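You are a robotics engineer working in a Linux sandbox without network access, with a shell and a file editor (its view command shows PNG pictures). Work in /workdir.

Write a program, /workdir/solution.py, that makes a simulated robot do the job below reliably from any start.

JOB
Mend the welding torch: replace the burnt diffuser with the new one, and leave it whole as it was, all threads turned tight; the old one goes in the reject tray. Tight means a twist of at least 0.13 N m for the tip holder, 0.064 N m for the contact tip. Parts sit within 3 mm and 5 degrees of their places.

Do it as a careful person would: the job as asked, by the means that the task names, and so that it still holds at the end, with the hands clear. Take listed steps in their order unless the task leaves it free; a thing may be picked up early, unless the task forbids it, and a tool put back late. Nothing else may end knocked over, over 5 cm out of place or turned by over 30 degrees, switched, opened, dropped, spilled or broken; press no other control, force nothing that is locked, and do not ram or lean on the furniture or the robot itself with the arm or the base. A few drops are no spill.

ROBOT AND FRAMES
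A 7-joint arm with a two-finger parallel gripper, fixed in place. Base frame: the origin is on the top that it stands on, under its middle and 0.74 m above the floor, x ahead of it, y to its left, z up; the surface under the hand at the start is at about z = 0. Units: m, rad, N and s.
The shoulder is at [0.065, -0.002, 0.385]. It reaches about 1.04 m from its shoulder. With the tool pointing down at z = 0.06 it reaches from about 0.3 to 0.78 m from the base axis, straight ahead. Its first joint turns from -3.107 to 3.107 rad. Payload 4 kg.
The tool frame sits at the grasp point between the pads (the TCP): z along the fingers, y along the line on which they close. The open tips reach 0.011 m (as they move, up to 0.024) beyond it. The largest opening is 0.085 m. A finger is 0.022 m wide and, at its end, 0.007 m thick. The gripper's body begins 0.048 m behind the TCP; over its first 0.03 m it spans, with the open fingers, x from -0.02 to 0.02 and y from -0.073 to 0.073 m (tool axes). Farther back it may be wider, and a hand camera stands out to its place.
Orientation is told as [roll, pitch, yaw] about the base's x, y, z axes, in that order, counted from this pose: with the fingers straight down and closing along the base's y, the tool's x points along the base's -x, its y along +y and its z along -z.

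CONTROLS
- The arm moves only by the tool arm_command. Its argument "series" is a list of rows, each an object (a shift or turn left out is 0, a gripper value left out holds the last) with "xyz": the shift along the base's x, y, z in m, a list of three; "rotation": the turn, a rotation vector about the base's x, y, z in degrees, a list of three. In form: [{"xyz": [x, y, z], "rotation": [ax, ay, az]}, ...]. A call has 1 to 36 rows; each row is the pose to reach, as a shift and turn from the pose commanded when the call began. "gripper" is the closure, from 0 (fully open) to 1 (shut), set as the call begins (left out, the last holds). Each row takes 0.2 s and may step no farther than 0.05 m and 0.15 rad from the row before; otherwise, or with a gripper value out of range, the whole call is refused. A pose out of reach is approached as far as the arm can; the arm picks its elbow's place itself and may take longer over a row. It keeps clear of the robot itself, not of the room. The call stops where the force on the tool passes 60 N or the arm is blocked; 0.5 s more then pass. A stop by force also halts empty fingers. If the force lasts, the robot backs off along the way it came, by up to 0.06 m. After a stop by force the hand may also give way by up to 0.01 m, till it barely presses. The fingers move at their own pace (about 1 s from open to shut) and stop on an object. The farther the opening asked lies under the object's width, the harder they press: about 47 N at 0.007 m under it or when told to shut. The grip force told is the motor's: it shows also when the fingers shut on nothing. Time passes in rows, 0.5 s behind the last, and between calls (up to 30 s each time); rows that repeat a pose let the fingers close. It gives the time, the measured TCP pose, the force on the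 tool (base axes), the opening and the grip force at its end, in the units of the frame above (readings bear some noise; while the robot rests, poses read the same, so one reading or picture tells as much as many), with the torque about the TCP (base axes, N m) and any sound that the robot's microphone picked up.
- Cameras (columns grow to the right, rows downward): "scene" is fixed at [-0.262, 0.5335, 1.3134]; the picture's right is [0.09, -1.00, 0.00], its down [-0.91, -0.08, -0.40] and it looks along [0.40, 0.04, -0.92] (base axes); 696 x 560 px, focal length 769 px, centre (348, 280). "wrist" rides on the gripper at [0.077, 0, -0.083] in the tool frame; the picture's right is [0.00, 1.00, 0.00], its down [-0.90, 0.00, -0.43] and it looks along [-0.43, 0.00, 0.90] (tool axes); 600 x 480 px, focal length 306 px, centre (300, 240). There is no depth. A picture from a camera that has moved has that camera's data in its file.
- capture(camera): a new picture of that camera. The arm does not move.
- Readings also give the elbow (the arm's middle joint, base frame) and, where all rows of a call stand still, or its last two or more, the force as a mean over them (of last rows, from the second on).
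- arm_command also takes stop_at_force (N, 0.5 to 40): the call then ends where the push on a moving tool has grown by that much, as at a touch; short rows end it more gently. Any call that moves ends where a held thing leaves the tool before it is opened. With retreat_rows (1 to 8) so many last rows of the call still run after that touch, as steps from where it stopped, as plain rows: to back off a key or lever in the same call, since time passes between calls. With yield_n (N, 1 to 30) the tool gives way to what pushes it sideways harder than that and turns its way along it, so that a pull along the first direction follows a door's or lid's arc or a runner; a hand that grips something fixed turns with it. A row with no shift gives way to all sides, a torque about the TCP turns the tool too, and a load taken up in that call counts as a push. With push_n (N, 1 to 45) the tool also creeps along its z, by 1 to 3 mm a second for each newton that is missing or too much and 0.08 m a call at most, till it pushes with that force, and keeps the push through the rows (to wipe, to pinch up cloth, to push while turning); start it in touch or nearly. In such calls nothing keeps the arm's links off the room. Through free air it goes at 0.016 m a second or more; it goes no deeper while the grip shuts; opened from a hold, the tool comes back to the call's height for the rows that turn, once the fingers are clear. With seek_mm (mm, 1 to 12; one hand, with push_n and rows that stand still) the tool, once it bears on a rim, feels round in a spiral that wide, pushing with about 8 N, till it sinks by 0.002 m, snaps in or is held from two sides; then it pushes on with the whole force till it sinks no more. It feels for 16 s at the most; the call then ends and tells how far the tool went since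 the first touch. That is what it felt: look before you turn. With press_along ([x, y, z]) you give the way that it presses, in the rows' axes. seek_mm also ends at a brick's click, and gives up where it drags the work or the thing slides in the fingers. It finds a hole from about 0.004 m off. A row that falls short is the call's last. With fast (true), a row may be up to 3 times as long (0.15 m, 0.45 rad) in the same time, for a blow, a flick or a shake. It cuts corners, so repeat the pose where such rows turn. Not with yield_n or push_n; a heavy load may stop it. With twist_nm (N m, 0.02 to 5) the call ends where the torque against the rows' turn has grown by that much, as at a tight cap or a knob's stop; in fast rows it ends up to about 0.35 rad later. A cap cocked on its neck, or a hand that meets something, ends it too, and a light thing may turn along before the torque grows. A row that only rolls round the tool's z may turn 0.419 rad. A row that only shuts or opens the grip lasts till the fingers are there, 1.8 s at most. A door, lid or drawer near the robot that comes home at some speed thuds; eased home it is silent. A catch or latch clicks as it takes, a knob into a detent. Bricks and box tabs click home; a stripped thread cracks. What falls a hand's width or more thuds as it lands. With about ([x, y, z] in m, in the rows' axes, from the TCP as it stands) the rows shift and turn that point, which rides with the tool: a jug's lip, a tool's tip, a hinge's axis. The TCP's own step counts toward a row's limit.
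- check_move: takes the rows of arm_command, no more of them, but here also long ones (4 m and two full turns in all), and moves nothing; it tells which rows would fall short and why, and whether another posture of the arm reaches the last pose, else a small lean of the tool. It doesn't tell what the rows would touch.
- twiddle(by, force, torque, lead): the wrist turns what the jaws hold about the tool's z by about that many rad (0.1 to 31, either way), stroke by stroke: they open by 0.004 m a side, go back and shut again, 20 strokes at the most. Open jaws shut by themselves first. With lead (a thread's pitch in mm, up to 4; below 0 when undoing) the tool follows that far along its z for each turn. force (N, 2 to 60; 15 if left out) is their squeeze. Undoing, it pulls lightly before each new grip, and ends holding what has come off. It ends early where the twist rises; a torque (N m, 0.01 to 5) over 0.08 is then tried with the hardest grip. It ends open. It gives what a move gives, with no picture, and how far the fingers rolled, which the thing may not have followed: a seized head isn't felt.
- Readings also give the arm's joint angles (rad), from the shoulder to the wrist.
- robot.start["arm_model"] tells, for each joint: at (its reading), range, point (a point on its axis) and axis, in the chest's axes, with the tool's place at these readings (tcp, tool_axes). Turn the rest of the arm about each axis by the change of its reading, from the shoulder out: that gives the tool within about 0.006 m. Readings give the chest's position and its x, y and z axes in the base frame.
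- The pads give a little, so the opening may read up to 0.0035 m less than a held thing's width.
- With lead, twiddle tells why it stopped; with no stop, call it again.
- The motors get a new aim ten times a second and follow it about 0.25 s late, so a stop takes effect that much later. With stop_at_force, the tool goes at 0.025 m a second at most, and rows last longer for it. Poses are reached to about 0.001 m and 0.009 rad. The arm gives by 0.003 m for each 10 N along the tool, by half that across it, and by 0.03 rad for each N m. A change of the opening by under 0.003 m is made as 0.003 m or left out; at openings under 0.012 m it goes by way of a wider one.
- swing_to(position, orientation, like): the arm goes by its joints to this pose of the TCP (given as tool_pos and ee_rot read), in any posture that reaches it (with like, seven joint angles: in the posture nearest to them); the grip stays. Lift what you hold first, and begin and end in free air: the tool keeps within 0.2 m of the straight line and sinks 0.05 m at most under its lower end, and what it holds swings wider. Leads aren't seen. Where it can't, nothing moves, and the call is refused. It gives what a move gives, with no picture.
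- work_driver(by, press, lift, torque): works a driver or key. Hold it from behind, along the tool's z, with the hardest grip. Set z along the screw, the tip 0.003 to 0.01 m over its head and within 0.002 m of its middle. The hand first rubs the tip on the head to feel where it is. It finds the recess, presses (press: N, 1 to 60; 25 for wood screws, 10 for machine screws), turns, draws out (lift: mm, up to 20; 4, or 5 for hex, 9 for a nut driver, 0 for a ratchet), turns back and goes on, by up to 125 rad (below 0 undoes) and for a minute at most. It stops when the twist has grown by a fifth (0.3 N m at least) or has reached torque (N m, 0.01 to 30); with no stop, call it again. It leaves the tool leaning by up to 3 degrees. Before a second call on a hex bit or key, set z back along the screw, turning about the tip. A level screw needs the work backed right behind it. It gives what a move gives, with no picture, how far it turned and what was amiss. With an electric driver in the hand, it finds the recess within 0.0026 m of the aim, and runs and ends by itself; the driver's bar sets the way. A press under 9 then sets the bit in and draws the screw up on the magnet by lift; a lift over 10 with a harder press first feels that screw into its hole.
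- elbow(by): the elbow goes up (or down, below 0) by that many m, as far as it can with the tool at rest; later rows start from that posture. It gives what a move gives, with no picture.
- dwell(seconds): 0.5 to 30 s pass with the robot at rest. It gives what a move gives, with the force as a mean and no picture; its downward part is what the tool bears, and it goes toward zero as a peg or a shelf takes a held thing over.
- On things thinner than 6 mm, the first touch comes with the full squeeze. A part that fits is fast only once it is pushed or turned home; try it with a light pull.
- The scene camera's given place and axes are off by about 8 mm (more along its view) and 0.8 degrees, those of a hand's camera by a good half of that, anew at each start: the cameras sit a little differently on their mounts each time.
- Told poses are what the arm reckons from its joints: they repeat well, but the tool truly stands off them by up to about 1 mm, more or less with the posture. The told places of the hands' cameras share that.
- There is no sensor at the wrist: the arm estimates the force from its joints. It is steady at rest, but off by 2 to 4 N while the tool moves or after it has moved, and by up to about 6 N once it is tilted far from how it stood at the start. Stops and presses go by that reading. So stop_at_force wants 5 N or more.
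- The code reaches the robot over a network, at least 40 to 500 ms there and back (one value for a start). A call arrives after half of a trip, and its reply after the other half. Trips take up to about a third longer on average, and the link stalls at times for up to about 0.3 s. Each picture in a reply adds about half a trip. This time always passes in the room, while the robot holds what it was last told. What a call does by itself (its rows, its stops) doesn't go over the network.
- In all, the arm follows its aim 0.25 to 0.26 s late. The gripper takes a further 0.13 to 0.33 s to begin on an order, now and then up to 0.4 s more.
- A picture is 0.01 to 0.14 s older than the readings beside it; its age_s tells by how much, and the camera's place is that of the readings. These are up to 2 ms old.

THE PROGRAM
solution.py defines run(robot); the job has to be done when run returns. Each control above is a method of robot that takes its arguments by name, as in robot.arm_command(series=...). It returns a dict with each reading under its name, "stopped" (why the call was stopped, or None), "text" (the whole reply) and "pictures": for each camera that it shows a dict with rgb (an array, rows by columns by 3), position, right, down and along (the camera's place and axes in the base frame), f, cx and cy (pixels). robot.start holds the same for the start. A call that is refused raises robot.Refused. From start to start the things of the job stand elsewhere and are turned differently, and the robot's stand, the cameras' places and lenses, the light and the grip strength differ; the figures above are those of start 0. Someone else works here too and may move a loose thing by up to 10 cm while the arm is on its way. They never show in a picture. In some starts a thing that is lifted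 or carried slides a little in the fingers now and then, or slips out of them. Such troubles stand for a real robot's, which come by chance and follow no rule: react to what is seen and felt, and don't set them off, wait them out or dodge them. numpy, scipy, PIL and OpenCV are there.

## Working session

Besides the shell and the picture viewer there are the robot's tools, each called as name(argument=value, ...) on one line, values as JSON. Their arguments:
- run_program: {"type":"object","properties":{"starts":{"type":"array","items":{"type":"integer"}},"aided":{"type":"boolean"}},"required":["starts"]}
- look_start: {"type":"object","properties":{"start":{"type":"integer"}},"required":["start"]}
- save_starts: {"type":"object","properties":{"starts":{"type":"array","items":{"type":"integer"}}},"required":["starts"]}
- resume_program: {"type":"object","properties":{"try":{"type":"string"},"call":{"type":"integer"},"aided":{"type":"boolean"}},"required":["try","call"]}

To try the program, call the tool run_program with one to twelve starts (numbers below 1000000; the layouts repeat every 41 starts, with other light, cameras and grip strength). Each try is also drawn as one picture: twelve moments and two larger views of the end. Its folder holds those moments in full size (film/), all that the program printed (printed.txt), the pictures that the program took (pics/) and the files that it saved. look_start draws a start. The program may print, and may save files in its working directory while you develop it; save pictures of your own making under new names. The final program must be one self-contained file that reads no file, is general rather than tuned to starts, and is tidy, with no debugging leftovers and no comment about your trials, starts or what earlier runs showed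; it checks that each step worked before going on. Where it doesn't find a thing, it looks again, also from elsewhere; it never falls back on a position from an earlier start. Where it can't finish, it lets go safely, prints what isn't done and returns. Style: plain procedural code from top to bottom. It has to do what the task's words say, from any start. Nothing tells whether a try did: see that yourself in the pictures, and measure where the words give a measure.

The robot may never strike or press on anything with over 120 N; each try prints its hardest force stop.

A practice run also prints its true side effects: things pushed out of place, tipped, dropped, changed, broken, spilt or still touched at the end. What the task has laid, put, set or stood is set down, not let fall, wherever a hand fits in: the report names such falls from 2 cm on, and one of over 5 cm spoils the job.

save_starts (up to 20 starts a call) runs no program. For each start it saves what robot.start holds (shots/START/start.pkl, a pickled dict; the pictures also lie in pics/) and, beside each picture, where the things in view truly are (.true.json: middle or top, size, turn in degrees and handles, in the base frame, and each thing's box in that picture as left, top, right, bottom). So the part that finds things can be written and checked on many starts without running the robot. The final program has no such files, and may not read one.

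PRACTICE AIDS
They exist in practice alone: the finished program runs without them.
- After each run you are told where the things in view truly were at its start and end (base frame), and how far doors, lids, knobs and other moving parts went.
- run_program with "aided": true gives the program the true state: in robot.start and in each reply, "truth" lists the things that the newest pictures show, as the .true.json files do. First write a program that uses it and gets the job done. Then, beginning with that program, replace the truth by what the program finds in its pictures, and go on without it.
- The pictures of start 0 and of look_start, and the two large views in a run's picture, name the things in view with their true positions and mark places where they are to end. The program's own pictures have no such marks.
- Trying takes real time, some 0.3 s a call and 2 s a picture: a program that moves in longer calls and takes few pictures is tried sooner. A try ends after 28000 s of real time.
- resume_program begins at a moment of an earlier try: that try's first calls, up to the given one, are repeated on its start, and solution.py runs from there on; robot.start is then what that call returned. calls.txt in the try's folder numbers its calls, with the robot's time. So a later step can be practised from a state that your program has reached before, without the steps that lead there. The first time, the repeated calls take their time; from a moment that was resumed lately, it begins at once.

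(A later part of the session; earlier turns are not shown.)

View /workdir/v/scenes0.png

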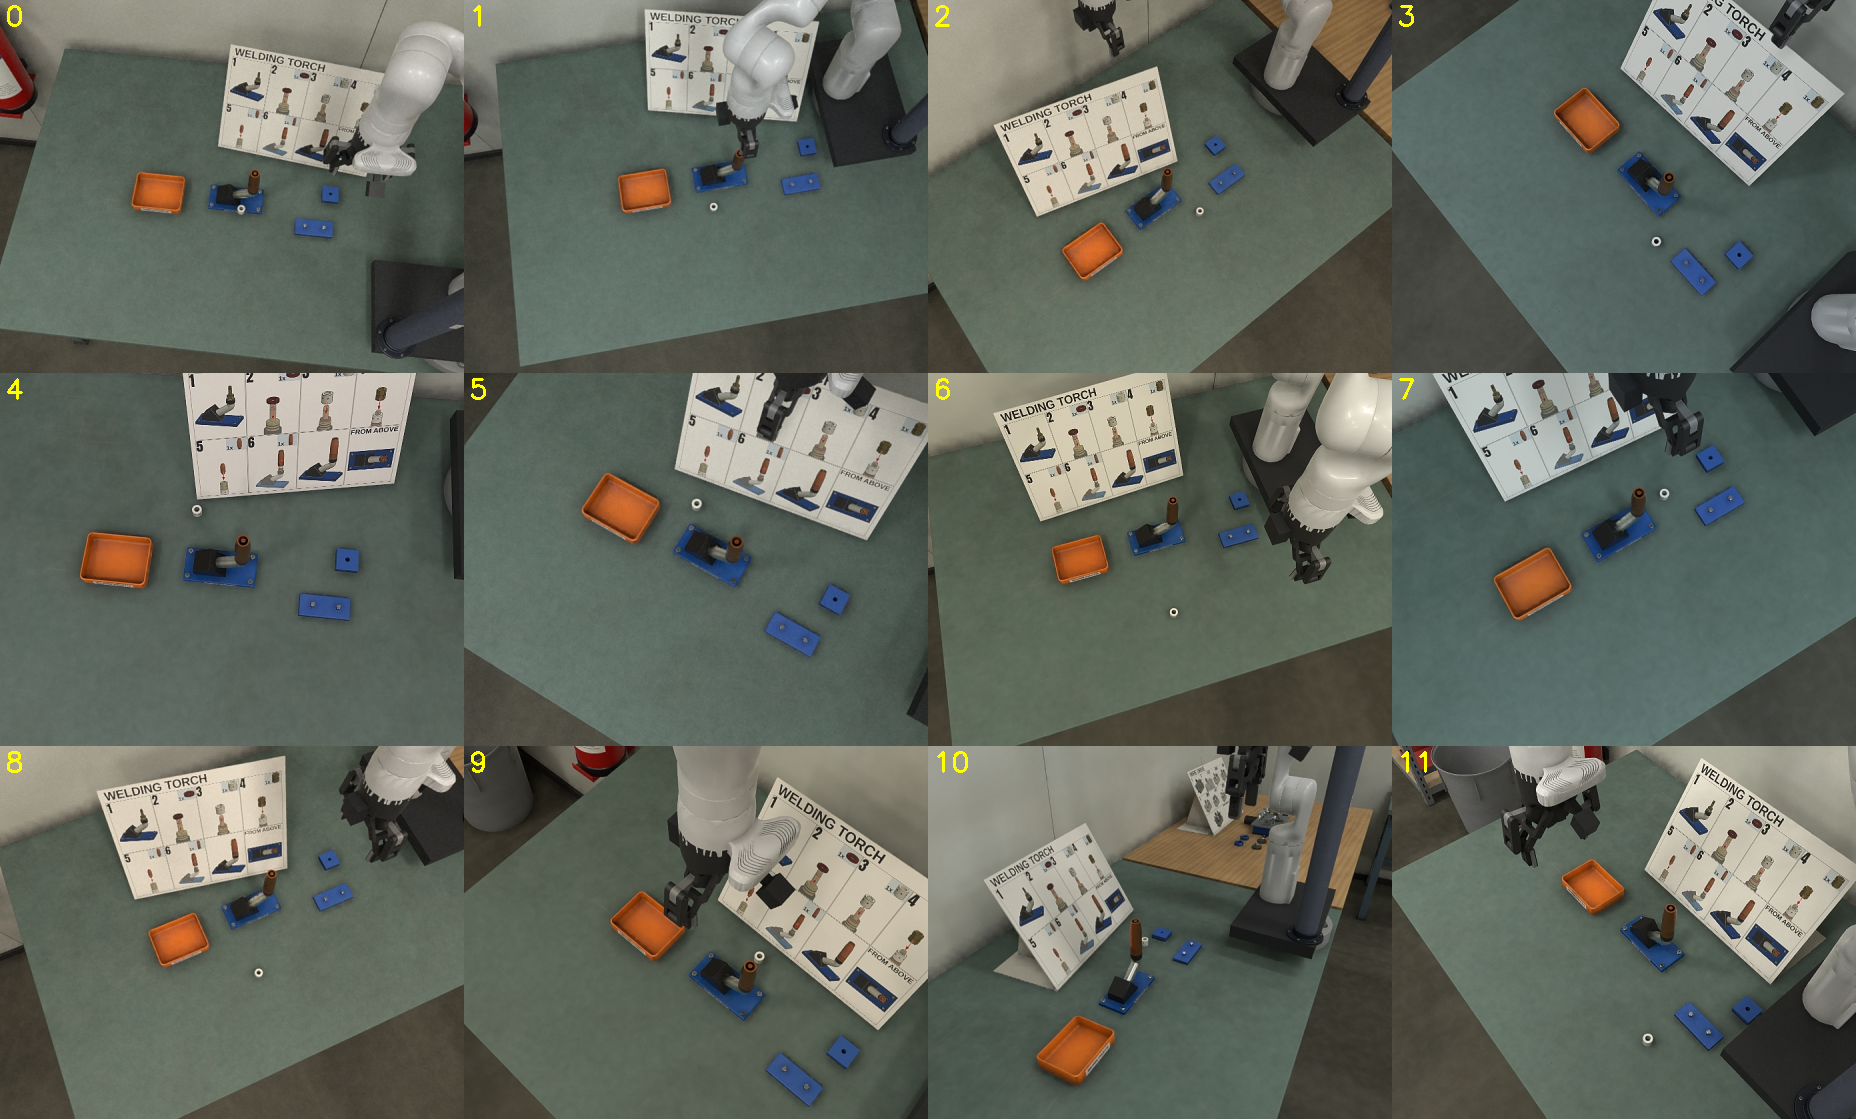

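View /workdir/v/scenes1.png

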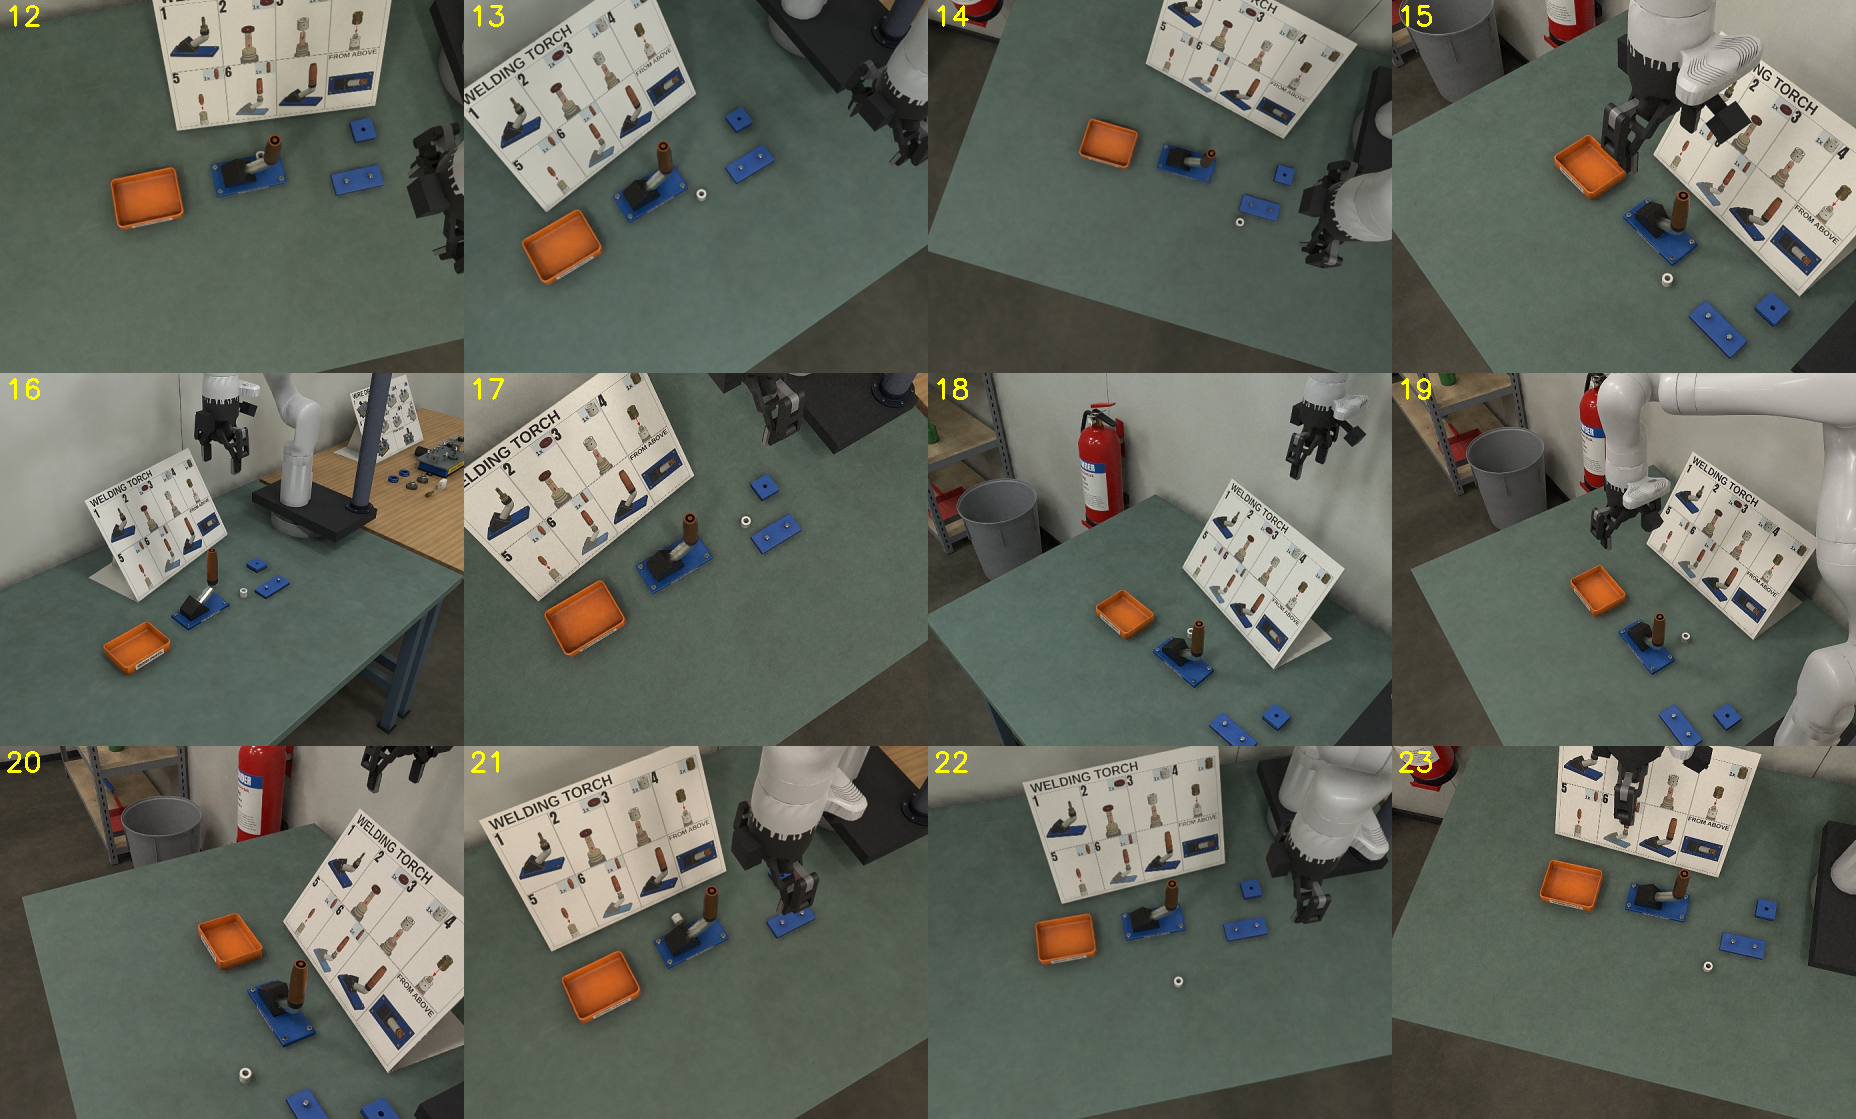

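View /workdir/v/scenes2.png

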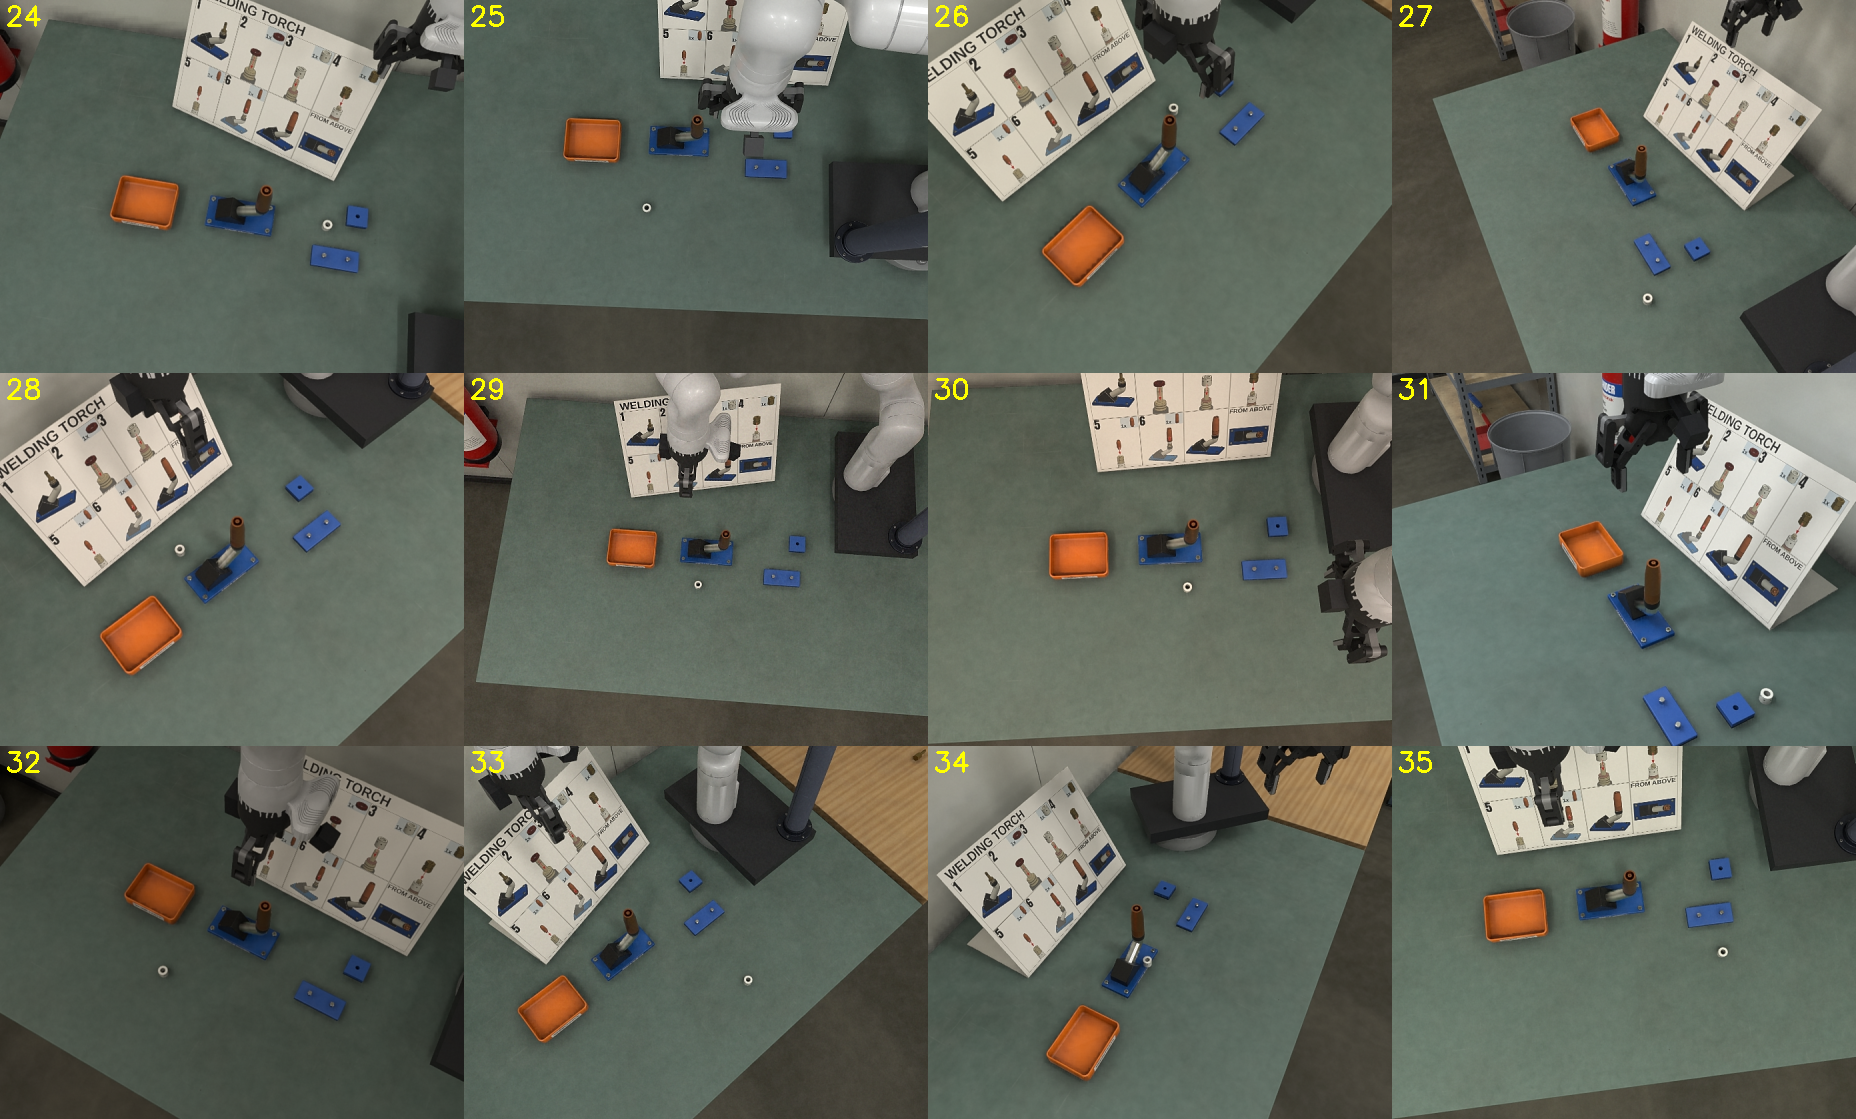

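```bash
cd /workdir; cat > devlib.py <<'E'
import numpy as np, cv2
from scipy.spatial.transform import Rotation as Rot
R0=np.diag([-1.,1,-1])
S={}
def note(r):
    S['r']=r
    if 'tool_pos' in r:
        S['p']=np.array(r['tool_pos'],float); S['R']=Rot.from_euler('xyz',r['ee_rot']).as_matrix()@R0
    return r
def init(robot):
    S['robot']=robot; note(robot.start)
def down(yaw,tilt=0):
    return Rot.from_euler('z',yaw).as_matrix()@Rot.from_euler('y',tilt).as_matrix()@R0
def move(p,R=None,step=0.04,astep=0.13,hold=1,**kw):
    p=np.array(p,float)
    while True:
        d=p-S['p']; rv=np.zeros(3) if R is None else Rot.from_matrix(R@S['R'].T).as_rotvec()
        n=max(1,int(np.ceil(max(np.linalg.norm(d)/step,np.linalg.norm(rv)/astep))))
        m=min(n,36-hold)
        rows=[{'xyz':list(map(float,d*(i+1)/n)),'rotation':list(map(float,np.degrees(rv)*(i+1)/n))} for i in range(m)]
        rows+=[rows[-1]]*hold
        r=note(S['robot'].arm_command(series=rows,**kw))
        if m==n or r['stopped']: return r
def grip(w,n=1):
    return note(S['robot'].arm_command(series=[{'xyz':[0,0,0]}]*n,gripper=float(np.clip(1-w/0.085,0,1))))
def cap(c='wrist'):
    r=S['robot'].capture(camera=c); return r['pictures'][c]
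def show(tag,r=None):
    r=r or S['r']; print('==',tag,'| stopped:',r['stopped']); print('   '+' ; '.join(l for l in r['text'].split('\n') if not l.startswith(('chest','elbow'))))
E
cat > main.py <<'E'
def run(robot):
    init(robot)
    print(robot.start.keys())
    T=np.array([0.37,0.17,0])
    r=move([0.37,0.17,0.33],down(0)); show('a'); print(r.keys(), r['pictures'].keys() if 'pictures' in r else None)
    r=robot.capture(camera='wrist'); print(r.keys()); print(r['text'])
    move([0.37,0.15,0.33],down(-np.pi/2)); show('b')
    for x in (0.25,0.36,0.47):
        move([x,0.0,0.27],down(-np.pi/2-0.26,-0.4)); show('leaf'); cap()
        move([x+0.01,0.04,0.17+0.05],down(-np.pi/2-0.26,-0.3)); show('leaf'); cap()
        move([x,0.03,0.28],down(-np.pi/2-0.26,-0.4))
    move([0.37,0.17,0.28],down(0)); cap()
    move([0.37,0.17,0.21],down(0)); cap(); show('c')
    move([0.37,0.17,0.21],down(np.pi/2)); cap(); show('c')
    move([0.37,0.17,0.21],down(-np.pi/2)); cap(); show('c')
    move([0.445,0.254,0.21],down(0))
    move([0.445,0.254,0.06],down(0)); cap()
    move([0.445,0.254,0.21],down(0))
    move([0.2,0.23,0.21],down(0))
    move([0.2,0.23,0.06],down(0)); cap(); show('peg')
    move([0.2,0.23,0.15],down(0))
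    move([0.16,0.13,0.15],down(np.pi/2)); cap(); show('tipblock')
E
cat devlib.py main.py > solution.py
```

```text
(no output)
```

run_program(starts=[1], aided=true)

```text
start 1: the program ran to its end; ended at 47 s after 36 calls; force stops 0; side effects: none; picture: runs/005_start1/film.png
truly, at the start (base frame, m): new diffuser middle [0.445, 0.254, 0.009], turned -137.0 degrees; contact tip middle [0.37, 0.17, 0.161], turned -180.0 degrees; torch nozzle middle [0.37, 0.17, 0.133], turned 180.0 degrees; scrap top [0.62, 0.18, 0.004], turned 180.0 degrees; torch leaflet middle [0.35, -0.096, 0.133], turned 165.0 degrees; peg block middle [0.2, 0.23, 0.01], turned 180.0 degrees; reject tray middle [0.62, 0.18, 0.015], turned 180.0 degrees; tip block middle [0.16, 0.13, 0.007], turned 180.0 degrees
truly, at the end (base frame, m): new diffuser middle [0.445, 0.254, 0.009], turned -137.0 degrees; contact tip middle [0.37, 0.17, 0.161], turned -180.0 degrees; torch nozzle middle [0.37, 0.17, 0.133], turned 180.0 degrees; scrap top [0.62, 0.18, 0.004], turned 180.0 degrees; peg block middle [0.2, 0.23, 0.01], turned 180.0 degrees; tip block middle [0.16, 0.13, 0.007], turned 180.0 degrees; torch leaflet middle [0.35, -0.096, 0.133], turned 165.0 degrees
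ts allow a turn about the tool's z of: [5.585, -3.491]
== leaf | stopped: None
   t: 14.9 ; tool_pos: [0.4713, -0.0001, 0.27] ; ee_rot: [-0.002, -0.402, -1.831] ; force: [-0.7, 1.1, -1.6] ; ft_torque: [-0.2, -0.11, 0.03] ; grip_width: 0.0853 ; grasp_force: 0.1 ; joint angles: [0.096, 0.541, -0.237, 1.705, 0.494, 1.189, 0.745] ; joints allow a turn about the tool's z of: [5.411, -2.967]
== leaf | stopped: None
   t: 16.2 ; tool_pos: [0.479, 0.0401, 0.2196] ; ee_rot: [0.005, -0.305, -1.834] ; force: [-0.5, -0.8, -1.8] ; ft_torque: [0.1, 0.07, 0.27] ; grip_width: 0.0853 ; grasp_force: 0.1 ; joint angles: [0.113, 0.613, -0.255, 1.742, 0.469, 1.031, 0.681] ; joints allow a turn about the tool's z of: [5.236, -2.967]
== c | stopped: None
   t: 22.7 ; tool_pos: [0.3698, 0.1704, 0.2093] ; ee_rot: [0.0, 0.0, 0.002] ; force: [0.6, -1.4, -0.3] ; ft_torque: [0.31, 0.06, 0.01] ; grip_width: 0.0853 ; grasp_force: 0.0 ; joint angles: [-0.056, 0.534, -0.764, 2.077, 0.552, 0.738, 2.084] ; joints allow a turn about the tool's z of: [6.283, -1.571]
== c | stopped: None
   t: 26.2 ; tool_pos: [0.3705, 0.17, 0.2104] ; ee_rot: [-0.002, -0.003, 1.567] ; force: [-1.0, -0.3, -0.3] ; ft_torque: [0.07, -0.18, 0.07] ; grip_width: 0.0853 ; grasp_force: 0.0 ; joint angles: [-0.347, 1.056, -1.532, 2.07, 1.126, 1.3, 3.056] ; joints allow a turn about the tool's z of: [6.283, 0.0]
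== c | stopped: None
   t: 32.2 ; tool_pos: [0.3707, 0.1701, 0.2103] ; ee_rot: [0.0, 0.002, -1.567] ; force: [-0.3, -0.5, -0.4] ; ft_torque: [-0.02, 0.01, 0.1] ; grip_width: 0.0853 ; grasp_force: 0.0 ; joint angles: [-0.115, 0.567, -0.852, 2.073, 0.614, 0.77, 0.456] ; joints allow a turn about the tool's z of: [5.411, -3.142]
== peg | stopped: None
   t: 43.0 ; tool_pos: [0.2003, 0.2299, 0.0601] ; ee_rot: [0.003, 0.002, 0.002] ; force: [-0.7, -1.0, 0.4] ; ft_torque: [0.27, 0.03, -0.06] ; grip_width: 0.0853 ; grasp_force: 0.1 ; joint angles: [0.475, 0.984, -0.763, 2.428, 1.737, 0.62, 0.41] ; joints allow a turn about the tool's z of: [3.491, -3.84]
== tipblock | stopped: None
   t: 47.2 ; tool_pos: [0.1812, 0.1841, 0.1505] ; ee_rot: [-0.002, 0.001, 0.737] ; force: [1.0, -1.1, 0.4] ; ft_torque: [0.09, 0.23, 0.08] ; grip_width: 0.0853 ; grasp_force: 0.0 ; joint angles: [0.127, 1.093, -1.501, 2.534, 1.333, 1.147, 1.285] ; out of reach, approached as far as the arm can: row 7 (row 7: joint 4 at its end (1 is at the shoulder); short by 0.009 m and 0.105 rad) ; joints allow a turn about the tool's z of: [4.712, -1.92]
```

```bash
cd /workdir; ls runs/005_start1 runs/005_start1/pics; head -c 2500 runs/005_start1/printed.txt; cat runs/005_start1/calls.txt | head -40
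```

```text
runs/005_start1:
calls.txt
film
film.png
pics
printed.txt
solution.py

runs/005_start1/pics:
000_scene.json
000_scene.png
000_wrist.json
000_wrist.png
002_wrist.json
002_wrist.png
006_wrist.json
006_wrist.png
008_wrist.json
008_wrist.png
011_wrist.json
011_wrist.png
014_wrist.json
014_wrist.png
017_wrist.json
017_wrist.png
019_wrist.json
019_wrist.png
023_wrist.json
023_wrist.png
026_wrist.json
026_wrist.png
028_wrist.json
028_wrist.png
031_wrist.json
031_wrist.png
035_wrist.json
035_wrist.png
040_wrist.json
040_wrist.png
043_wrist.json
043_wrist.png
dict_keys(['stopped', 'text', 't', 'tool_pos', 'ee_rot', 'force', 'ft_torque', 'grip_width', 'grasp_force', 'joint angles', 'elbow', 'chest position', 'chest axes', 'truth', 'pictures', 'arm_model'])
== a | stopped: None
   t: 1.2 ; tool_pos: [0.3697, 0.1699, 0.3304] ; ee_rot: [0.0, 0.0, 0.0] ; force: [-0.6, -1.2, -0.5] ; ft_torque: [0.16, 0.02, 0.14] ; grip_width: 0.0853 ; grasp_force: 0.0 ; joint angles: [-0.077, 0.267, -0.709, 1.883, 0.197, 1.063, 2.428] ; joints allow a turn about the tool's z of: [5.76, -1.745]
dict_keys(['stopped', 'text', 't', 'tool_pos', 'ee_rot', 'force', 'ft_torque', 'grip_width', 'grasp_force', 'joint angles', 'elbow', "joints allow a turn about the tool's z of", 'chest position', 'chest axes', 'truth', 'pictures']) dict_keys([])
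dict_keys(['stopped', 'text', 'taken', 'truth', 'pictures'])
taken
== b | stopped: None
   t: 4.7 ; tool_pos: [0.3703, 0.1501, 0.3298] ; ee_rot: [0.0, -0.002, -1.573] ; force: [-1.3, 0.1, -0.2] ; ft_torque: [0.13, -0.28, 0.15] ; grip_width: 0.0853 ; grasp_force: 0.0 ; joint angles: [0.099, 0.204, -0.414, 1.915, 0.096, 1.044, 1.014] ; joints allow a turn about the tool's z of: [4.189, -3.316]
== leaf | stopped: None
   t: 6.7 ; tool_pos: [0.2496, -0.0004, 0.2702] ; ee_rot: [-0.002, -0.392, -1.826] ; force: [1.2, 0.4, 0.1] ; ft_torque: [0.03, 0.05, 0.13] ; grip_width: 0.0853 ; grasp_force: 0.1 ; joint angles: [0.171, 0.143, -0.335, 2.335, 0.391, 0.991, 0.538] ; joints allow a turn about the tool's z of: [3.665, -2.618]
== leaf | stopped: None
   t: 8.1 ; tool_pos: [0.2598, 0.0403, 0.2194] ; ee_rot: [0.0, -0.305, -1.831] ; force: [0.3, -1.0, -0.7] ; ft_torque: [0.16, -0.03, 0.21] ; grip_width: 0.0853 ; grasp_force: 0.1 ; joint angles: [0.236, 0.288, -0.346, 2.374, 0.431, 0.778, 0.382] ; joints allow a turn about the tool's z of: [5.934, -4.014]
== leaf | stopped: None
   t: 10.8 ; tool_pos: [0.36, -0.0005, 0.2701] ; ee_rot: [-0.004, -0.4, -1.836] ; force: [-0.1, 0.1, -1.5] ; ft_torque: [-0.04, -0.03, 0.04] ; grip_width: 0.0853 ; grasp_force: 0.1 ; joint angles: [0.115, 0.346, -0.272, 2.046, 0.464, 1.068, 0.632] ; joints allow a turn about the tool's z of: [5.76, -3.316]
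== leaf | stopped: None
   t: 12.1 ; tool_pos: [0.37, 0.0402, 0.2198] ; ee_rot: [0.002, -0.306, -1.831] ; force: [0.2, -1.2, -1.4] ; ft_torque: [0.06, -0.01, 0.06] ; grip_width: 0.0853 ; grasp_force: 0.1 ; joint angles: [0.154, 0.443, -0.284, 2.079, 0.466, 0.89, 0.546] ; joints allow a turn about the tool's z of: [5.585, -3.491]
== leaf | s1 1.2 s arm_command
2 1.3 s capture
3 4.7 s arm_command
4 6.7 s arm_command
5 6.8 s capture
6 8.1 s arm_command
7 8.2 s capture
8 9.4 s arm_command
9 10.8 s arm_command
10 10.9 s capture
11 12.1 s arm_command
12 12.2 s capture
13 13.5 s arm_command
14 14.9 s arm_command
15 15.0 s capture
16 16.2 s arm_command
17 16.3 s capture
18 17.6 s arm_command
19 21.4 s arm_command
20 21.4 s capture
21 22.7 s arm_command
22 22.8 s capture
23 26.2 s arm_command
24 26.3 s capture
25 32.2 s arm_command
26 32.3 s capture
27 35.7 s arm_command
28 37.3 s arm_command
29 37.4 s capture
30 39.0 s arm_command
31 41.2 s arm_command
32 43.0 s arm_command
33 43.1 s capture
34 44.6 s arm_command
35 47.2 s arm_command
36 47.3 s capture
```

View /workdir/runs/005_start1/film.png

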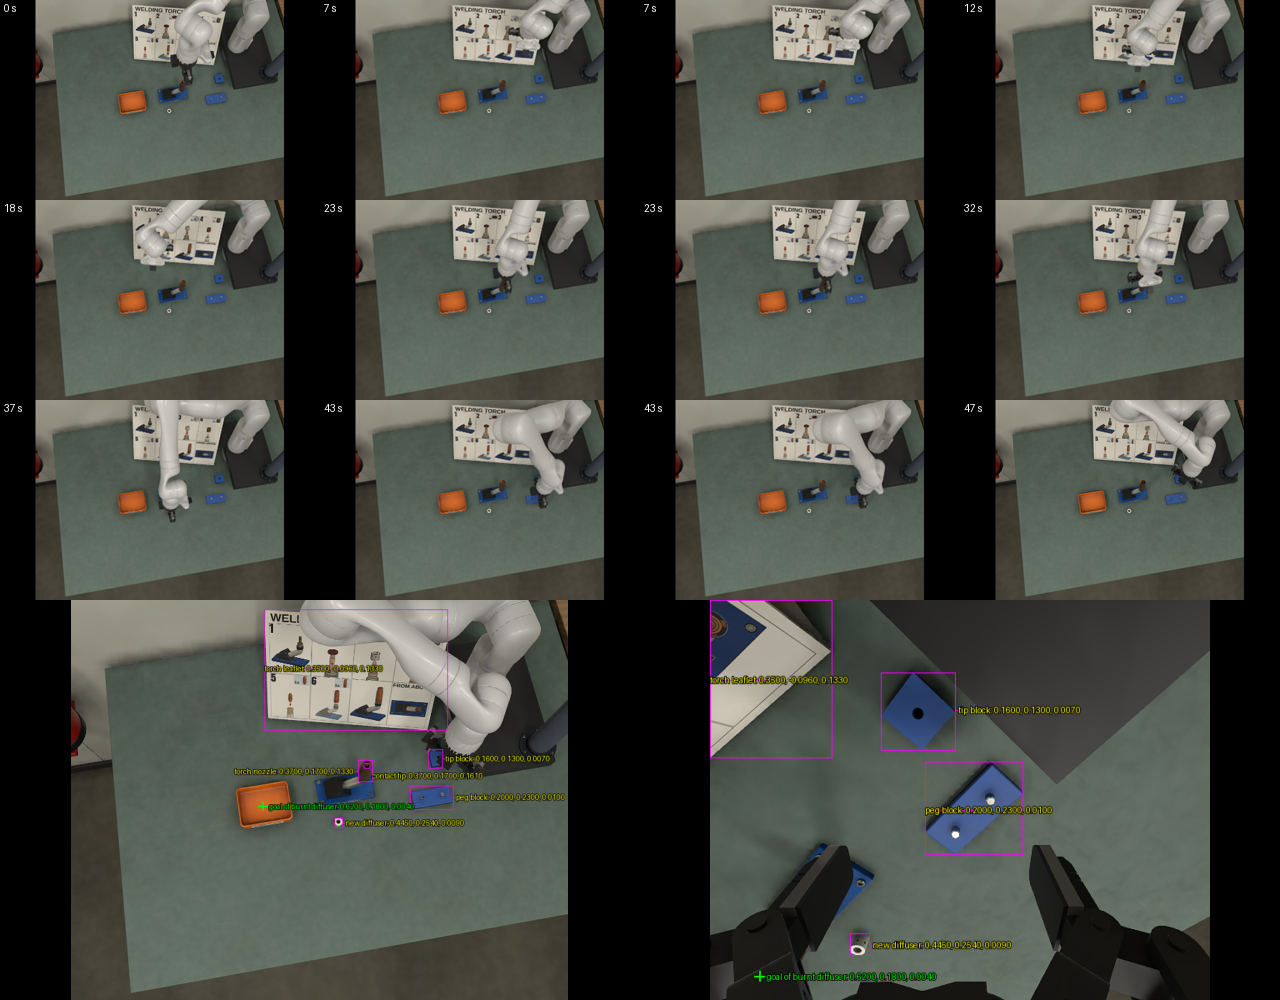

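```bash
cd /workdir; cat > mont.py <<'E'
import sys,cv2,numpy as np
# mont.py out cols scale rot files...
out,cols,sc,rot=sys.argv[1],int(sys.argv[2]),float(sys.argv[3]),int(sys.argv[4])
ims=[]
for f in sys.argv[5:]:
    crop=None
    if ':' in f: f,c=f.split(':'); crop=list(map(int,c.split(',')))
    im=cv2.imread(f)
    if crop: im=im[crop[1]:crop[3],crop[0]:crop[2]]
    if rot: im=im[::-1,::-1]
    im=cv2.resize(im,None,fx=sc,fy=sc,interpolation=cv2.INTER_CUBIC if sc>1 else cv2.INTER_AREA)
    cv2.putText(im,f.split('/')[-1][:-4],(3,14),0,0.45,(0,255,255),1)
    ims.append(im)
h=max(i.shape[0] for i in ims); w=max(i.shape[1] for i in ims)
ims=[cv2.copyMakeBorder(i,0,h-i.shape[0],0,w-i.shape[1],0) for i in ims]
while len(ims)%cols: ims.append(np.zeros_like(ims[0]))
cv2.imwrite(out,np.vstack([np.hstack(ims[i:i+cols]) for i in range(0,len(ims),cols)]))
E
P=runs/005_start1/pics; python3 mont.py v/a.png 3 1 1 $P/{017,011,006,019,014,008}_wrist.png;  python3 mont.py v/b.png 3 1 0 $P/{023,026,028,031,035,040}_wrist.png
```

```text
(no output)
```

View /workdir/v/a.png

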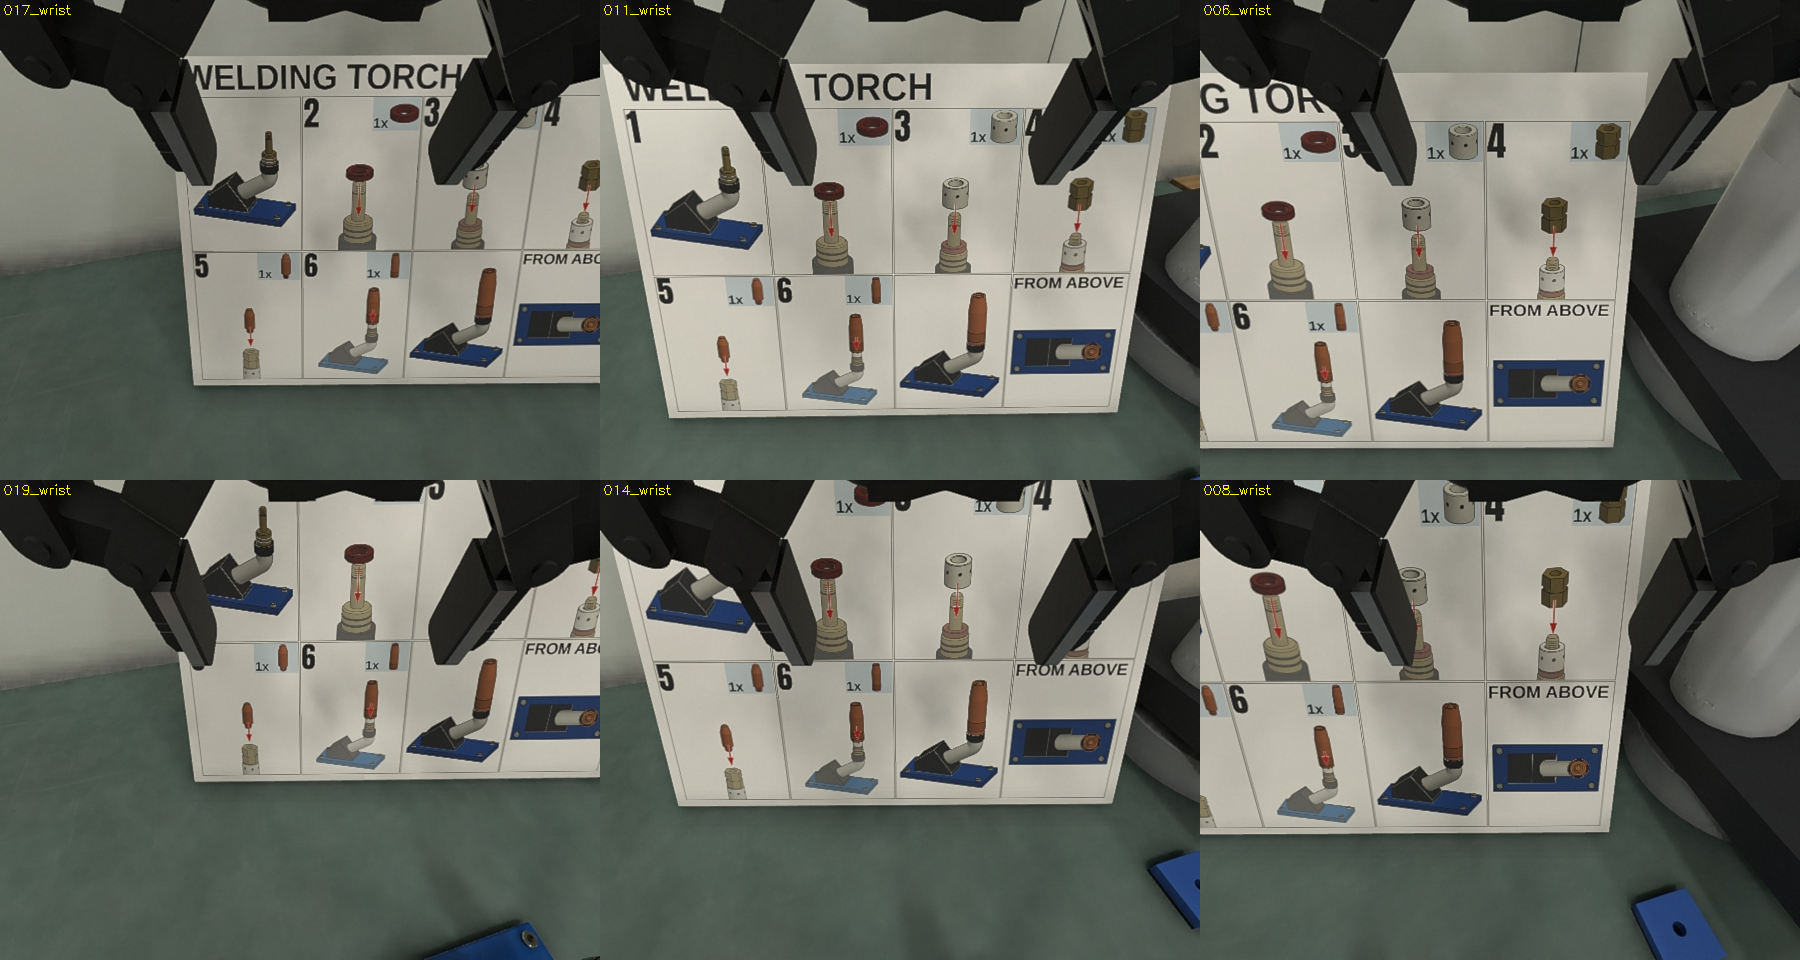

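View /workdir/v/b.png

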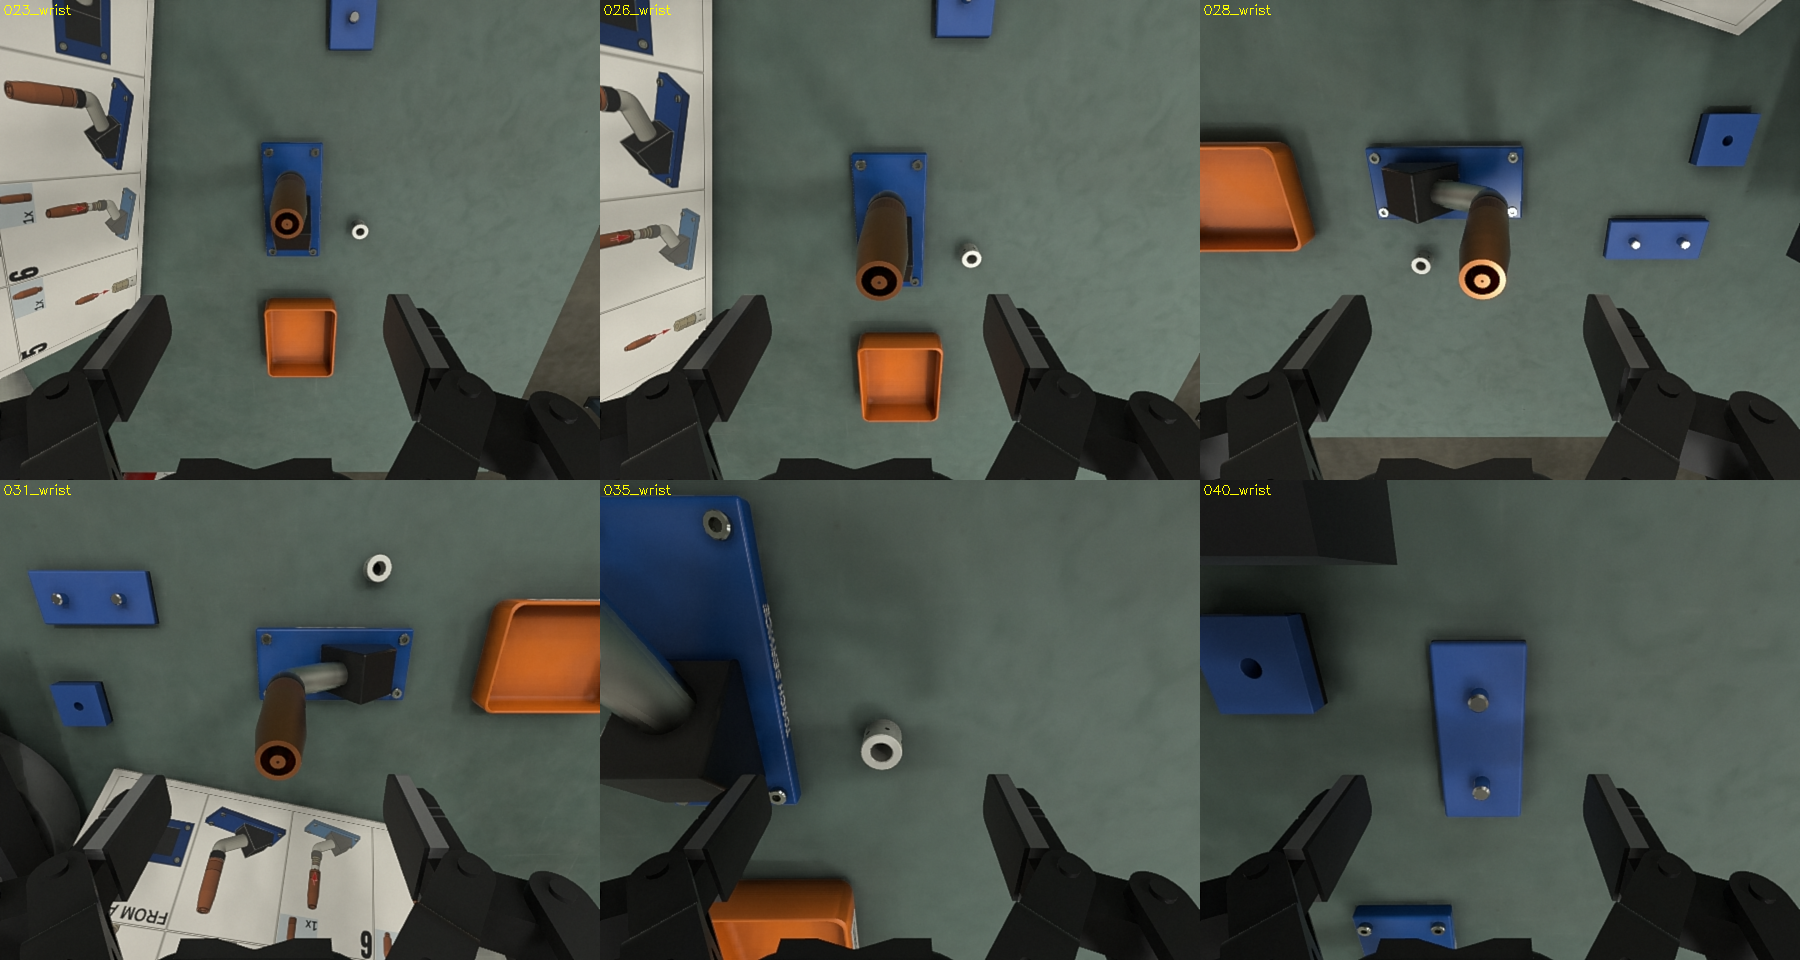

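```bash
cd /workdir; cat >> devlib.py <<'E'
def show(tag,r=None):
    r=r or S['r']
    skip=('chest','elbow','joint','joints allow')
    print('==',tag,'| stopped:',r['stopped'],'|',' ; '.join(l for l in r['text'].split('\n') if not l.startswith(skip)).replace('tool_pos','p').replace('ft_torque','T').replace('grip_width','w').replace('grasp_force','gf'))
def truth(names=None):
    r=S['robot'].capture(camera='wrist')
    t=r['truth']; t=t['things'] if isinstance(t,dict) else t
    for x in t:
        if x['name'] not in ('scrap','torch leaflet','reject tray','peg block','tip block'): print('     ',x['name'],x.get('centre'),x['size'],'yaw',x['yaw'],'tilt',x.get('tilt'),x.get('foot_top_z'))
    return {x['name']:x for x in t}
def rel(d,**kw): return move(S['p']+np.array(d),None,**kw)
def fine(p,R):
    move(p,R)
    for i in range(3):
        if np.linalg.norm(S['p']-p)<0.00025: break
        move(p,R,hold=0)
E
cat > main.py <<'E'
def run(robot):
    init(robot)
    T=np.array([0.52,0.12,0]); Y=-np.pi/2
    Z=lambda z:T+[0,0,z]
    move(Z(0.33),down(Y)); fine(Z(0.21),down(Y)); show('above')
    print(robot.capture(camera='wrist')['truth'])
    grip(0.045); show('pre')
    fine(Z(0.160),down(Y)); show('at'); truth()
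    grip(0.022); show('grip'); truth()
    for i in range(8):
        note(robot.arm_command(series=[{'xyz':[0,0,0.002]}]*3)); show('pull')
    truth()
    move(Z(0.27),down(Y),step=0.01); show('up'); truth()
    move(Z(0.27)+[0,0.15,0],down(Y)); truth()
    move(Z(0.09)+[0,0.15,0],down(Y)); truth()
    rel([0,0,-0.04],step=0.002,stop_at_force=6); show('down'); truth()
    grip(0.06); show('open'); truth()
    move(Z(0.22)+[0,0.15,0],down(Y)); truth()
    move(Z(0.22),down(Y)); truth()
    move(Z(0.17),down(Y)); truth()
    move(Z(0.20)+[0,0,0],down(Y))
    move(Z(0.18)+[0,0.05,0],down(Y,-0.6)); truth()
    move(Z(0.15)+[0,0.03,0],down(Y,-0.8)); truth(); show('side')
E
cat devlib.py main.py > solution.py
```

```text
(no output)
```

run_program(starts=[8], aided=true)

```text
start 8: the program ran to its end; ended at 53 s after 44 calls; force stops 0; side effects: none; picture: runs/006_start8/film.png
truly, at the start (base frame, m): new diffuser middle [0.619, 0.288, 0.009], turned -97.0 degrees; contact tip middle [0.52, 0.12, 0.161], turned -180.0 degrees; torch nozzle middle [0.52, 0.12, 0.133], turned 180.0 degrees; scrap top [0.77, 0.13, 0.004], turned 180.0 degrees; peg block middle [0.35, 0.18, 0.01], turned 180.0 degrees; tip block middle [0.31, 0.08, 0.007], turned 180.0 degrees
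truly, at the end (base frame, m): insulating ring middle [0.52, 0.12, 0.108], turned -180.0 degrees; new diffuser middle [0.619, 0.288, 0.009], turned -97.0 degrees; tip holder middle [0.52, 0.12, 0.14], turned -180.0 degrees; contact tip middle [0.52, 0.12, 0.161], turned -180.0 degrees; torch nozzle middle [0.52, 0.27, 0.043], turned -180.0 degrees; burnt diffuser middle [0.52, 0.12, 0.12], turned -180.0 degrees; scrap top [0.77, 0.13, 0.004], turned 180.0 degrees; peg block middle [0.35, 0.18, 0.01], turned 180.0 degrees; torch leaflet middle [0.613, -0.08, 0.133], turned 169.0 degrees; tip block middle [0.31, 0.08, 0.007], turned 180.0 degrees; reject tray middle [0.77, 0.13, 0.015], turned 180.0 degrees
ilt 0 [0.0, 0.086]
      burnt diffuser [0.52, 0.12, 0.12] [0.02, 0.02, 0.018] yaw -180.0 tilt 0 [0.111, 0.129]
      insulating ring [0.52, 0.12, 0.108] [0.02, 0.02, 0.005] yaw -180.0 tilt 0 [0.106, 0.111]
      new diffuser [0.619, 0.288, 0.009] [0.02, 0.02, 0.018] yaw -97.0 tilt 0 [0.0, 0.018]
      tip holder [0.52, 0.12, 0.14] [0.017, 0.02, 0.022] yaw -180.0 tilt 0 [0.129, 0.151]
      contact tip [0.52, 0.12, 0.161] [0.012, 0.012, 0.033] yaw -180.0 tilt 0 [0.144, 0.177]
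      torch nozzle [0.52, 0.27, 0.043] [0.028, 0.028, 0.086] yaw -180.0 tilt 0 [0.0, 0.086]
      burnt diffuser [0.52, 0.12, 0.12] [0.02, 0.02, 0.018] yaw -180.0 tilt 0 [0.111, 0.129]
      insulating ring [0.52, 0.12, 0.108] [0.02, 0.02, 0.005] yaw -180.0 tilt 0 [0.106, 0.111]
      new diffuser [0.619, 0.288, 0.009] [0.02, 0.02, 0.018] yaw -97.0 tilt 0 [0.0, 0.018]
      tip holder [0.52, 0.12, 0.14] [0.017, 0.02, 0.022] yaw -180.0 tilt 0 [0.129, 0.151]
      contact tip [0.52, 0.12, 0.161] [0.012, 0.012, 0.033] yaw -180.0 tilt 0 [0.144, 0.177]
      torch nozzle [0.52, 0.27, 0.043] [0.028, 0.028, 0.086] yaw -180.0 tilt 0 [0.0, 0.086]
      burnt diffuser [0.52, 0.12, 0.12] [0.02, 0.02, 0.018] yaw -180.0 tilt 0 [0.111, 0.129]
      insulating ring [0.52, 0.12, 0.108] [0.02, 0.02, 0.005] yaw -180.0 tilt 0 [0.106, 0.111]
      new diffuser [0.619, 0.288, 0.009] [0.02, 0.02, 0.018] yaw -97.0 tilt 0 [0.0, 0.018]
      tip holder [0.52, 0.12, 0.14] [0.017, 0.02, 0.022] yaw -180.0 tilt 0 [0.129, 0.151]
      contact tip [0.52, 0.12, 0.161] [0.012, 0.012, 0.033] yaw -180.0 tilt 0 [0.144, 0.177]
      torch nozzle [0.52, 0.27, 0.043] [0.028, 0.028, 0.086] yaw -180.0 tilt 0 [0.0, 0.086]
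      burnt diffuser [0.52, 0.12, 0.12] [0.02, 0.02, 0.018] yaw -180.0 tilt 0 [0.111, 0.129]
      insulating ring [0.52, 0.12, 0.108] [0.02, 0.02, 0.005] yaw -180.0 tilt 0 [0.106, 0.111]
      new diffuser [0.619, 0.288, 0.009] [0.02, 0.02, 0.018] yaw -97.0 tilt 0 [0.0, 0.018]
      tip holder [0.52, 0.12, 0.14] [0.017, 0.02, 0.022] yaw -180.0 tilt 0 [0.129, 0.151]
      contact tip [0.52, 0.12, 0.161] [0.012, 0.012, 0.033] yaw -180.0 tilt 0 [0.144, 0.177]
      torch nozzle [0.52, 0.27, 0.043] [0.028, 0.028, 0.086] yaw -180.0 tilt 0 [0.0, 0.086]
      burnt diffuser [0.52, 0.12, 0.12] [0.02, 0.02, 0.018] yaw -180.0 tilt 0 [0.111, 0.129]
== side | stopped: None | t: 52.2 ; p: [0.5197, 0.1498, 0.1501] ; ee_rot: [0.005, -0.805, -1.571] ; force: [-1.0, 1.8, -0.8] ; T: [-0.1, -0.09, 0.29] ; w: 0.0605 ; gf: 0.1
```

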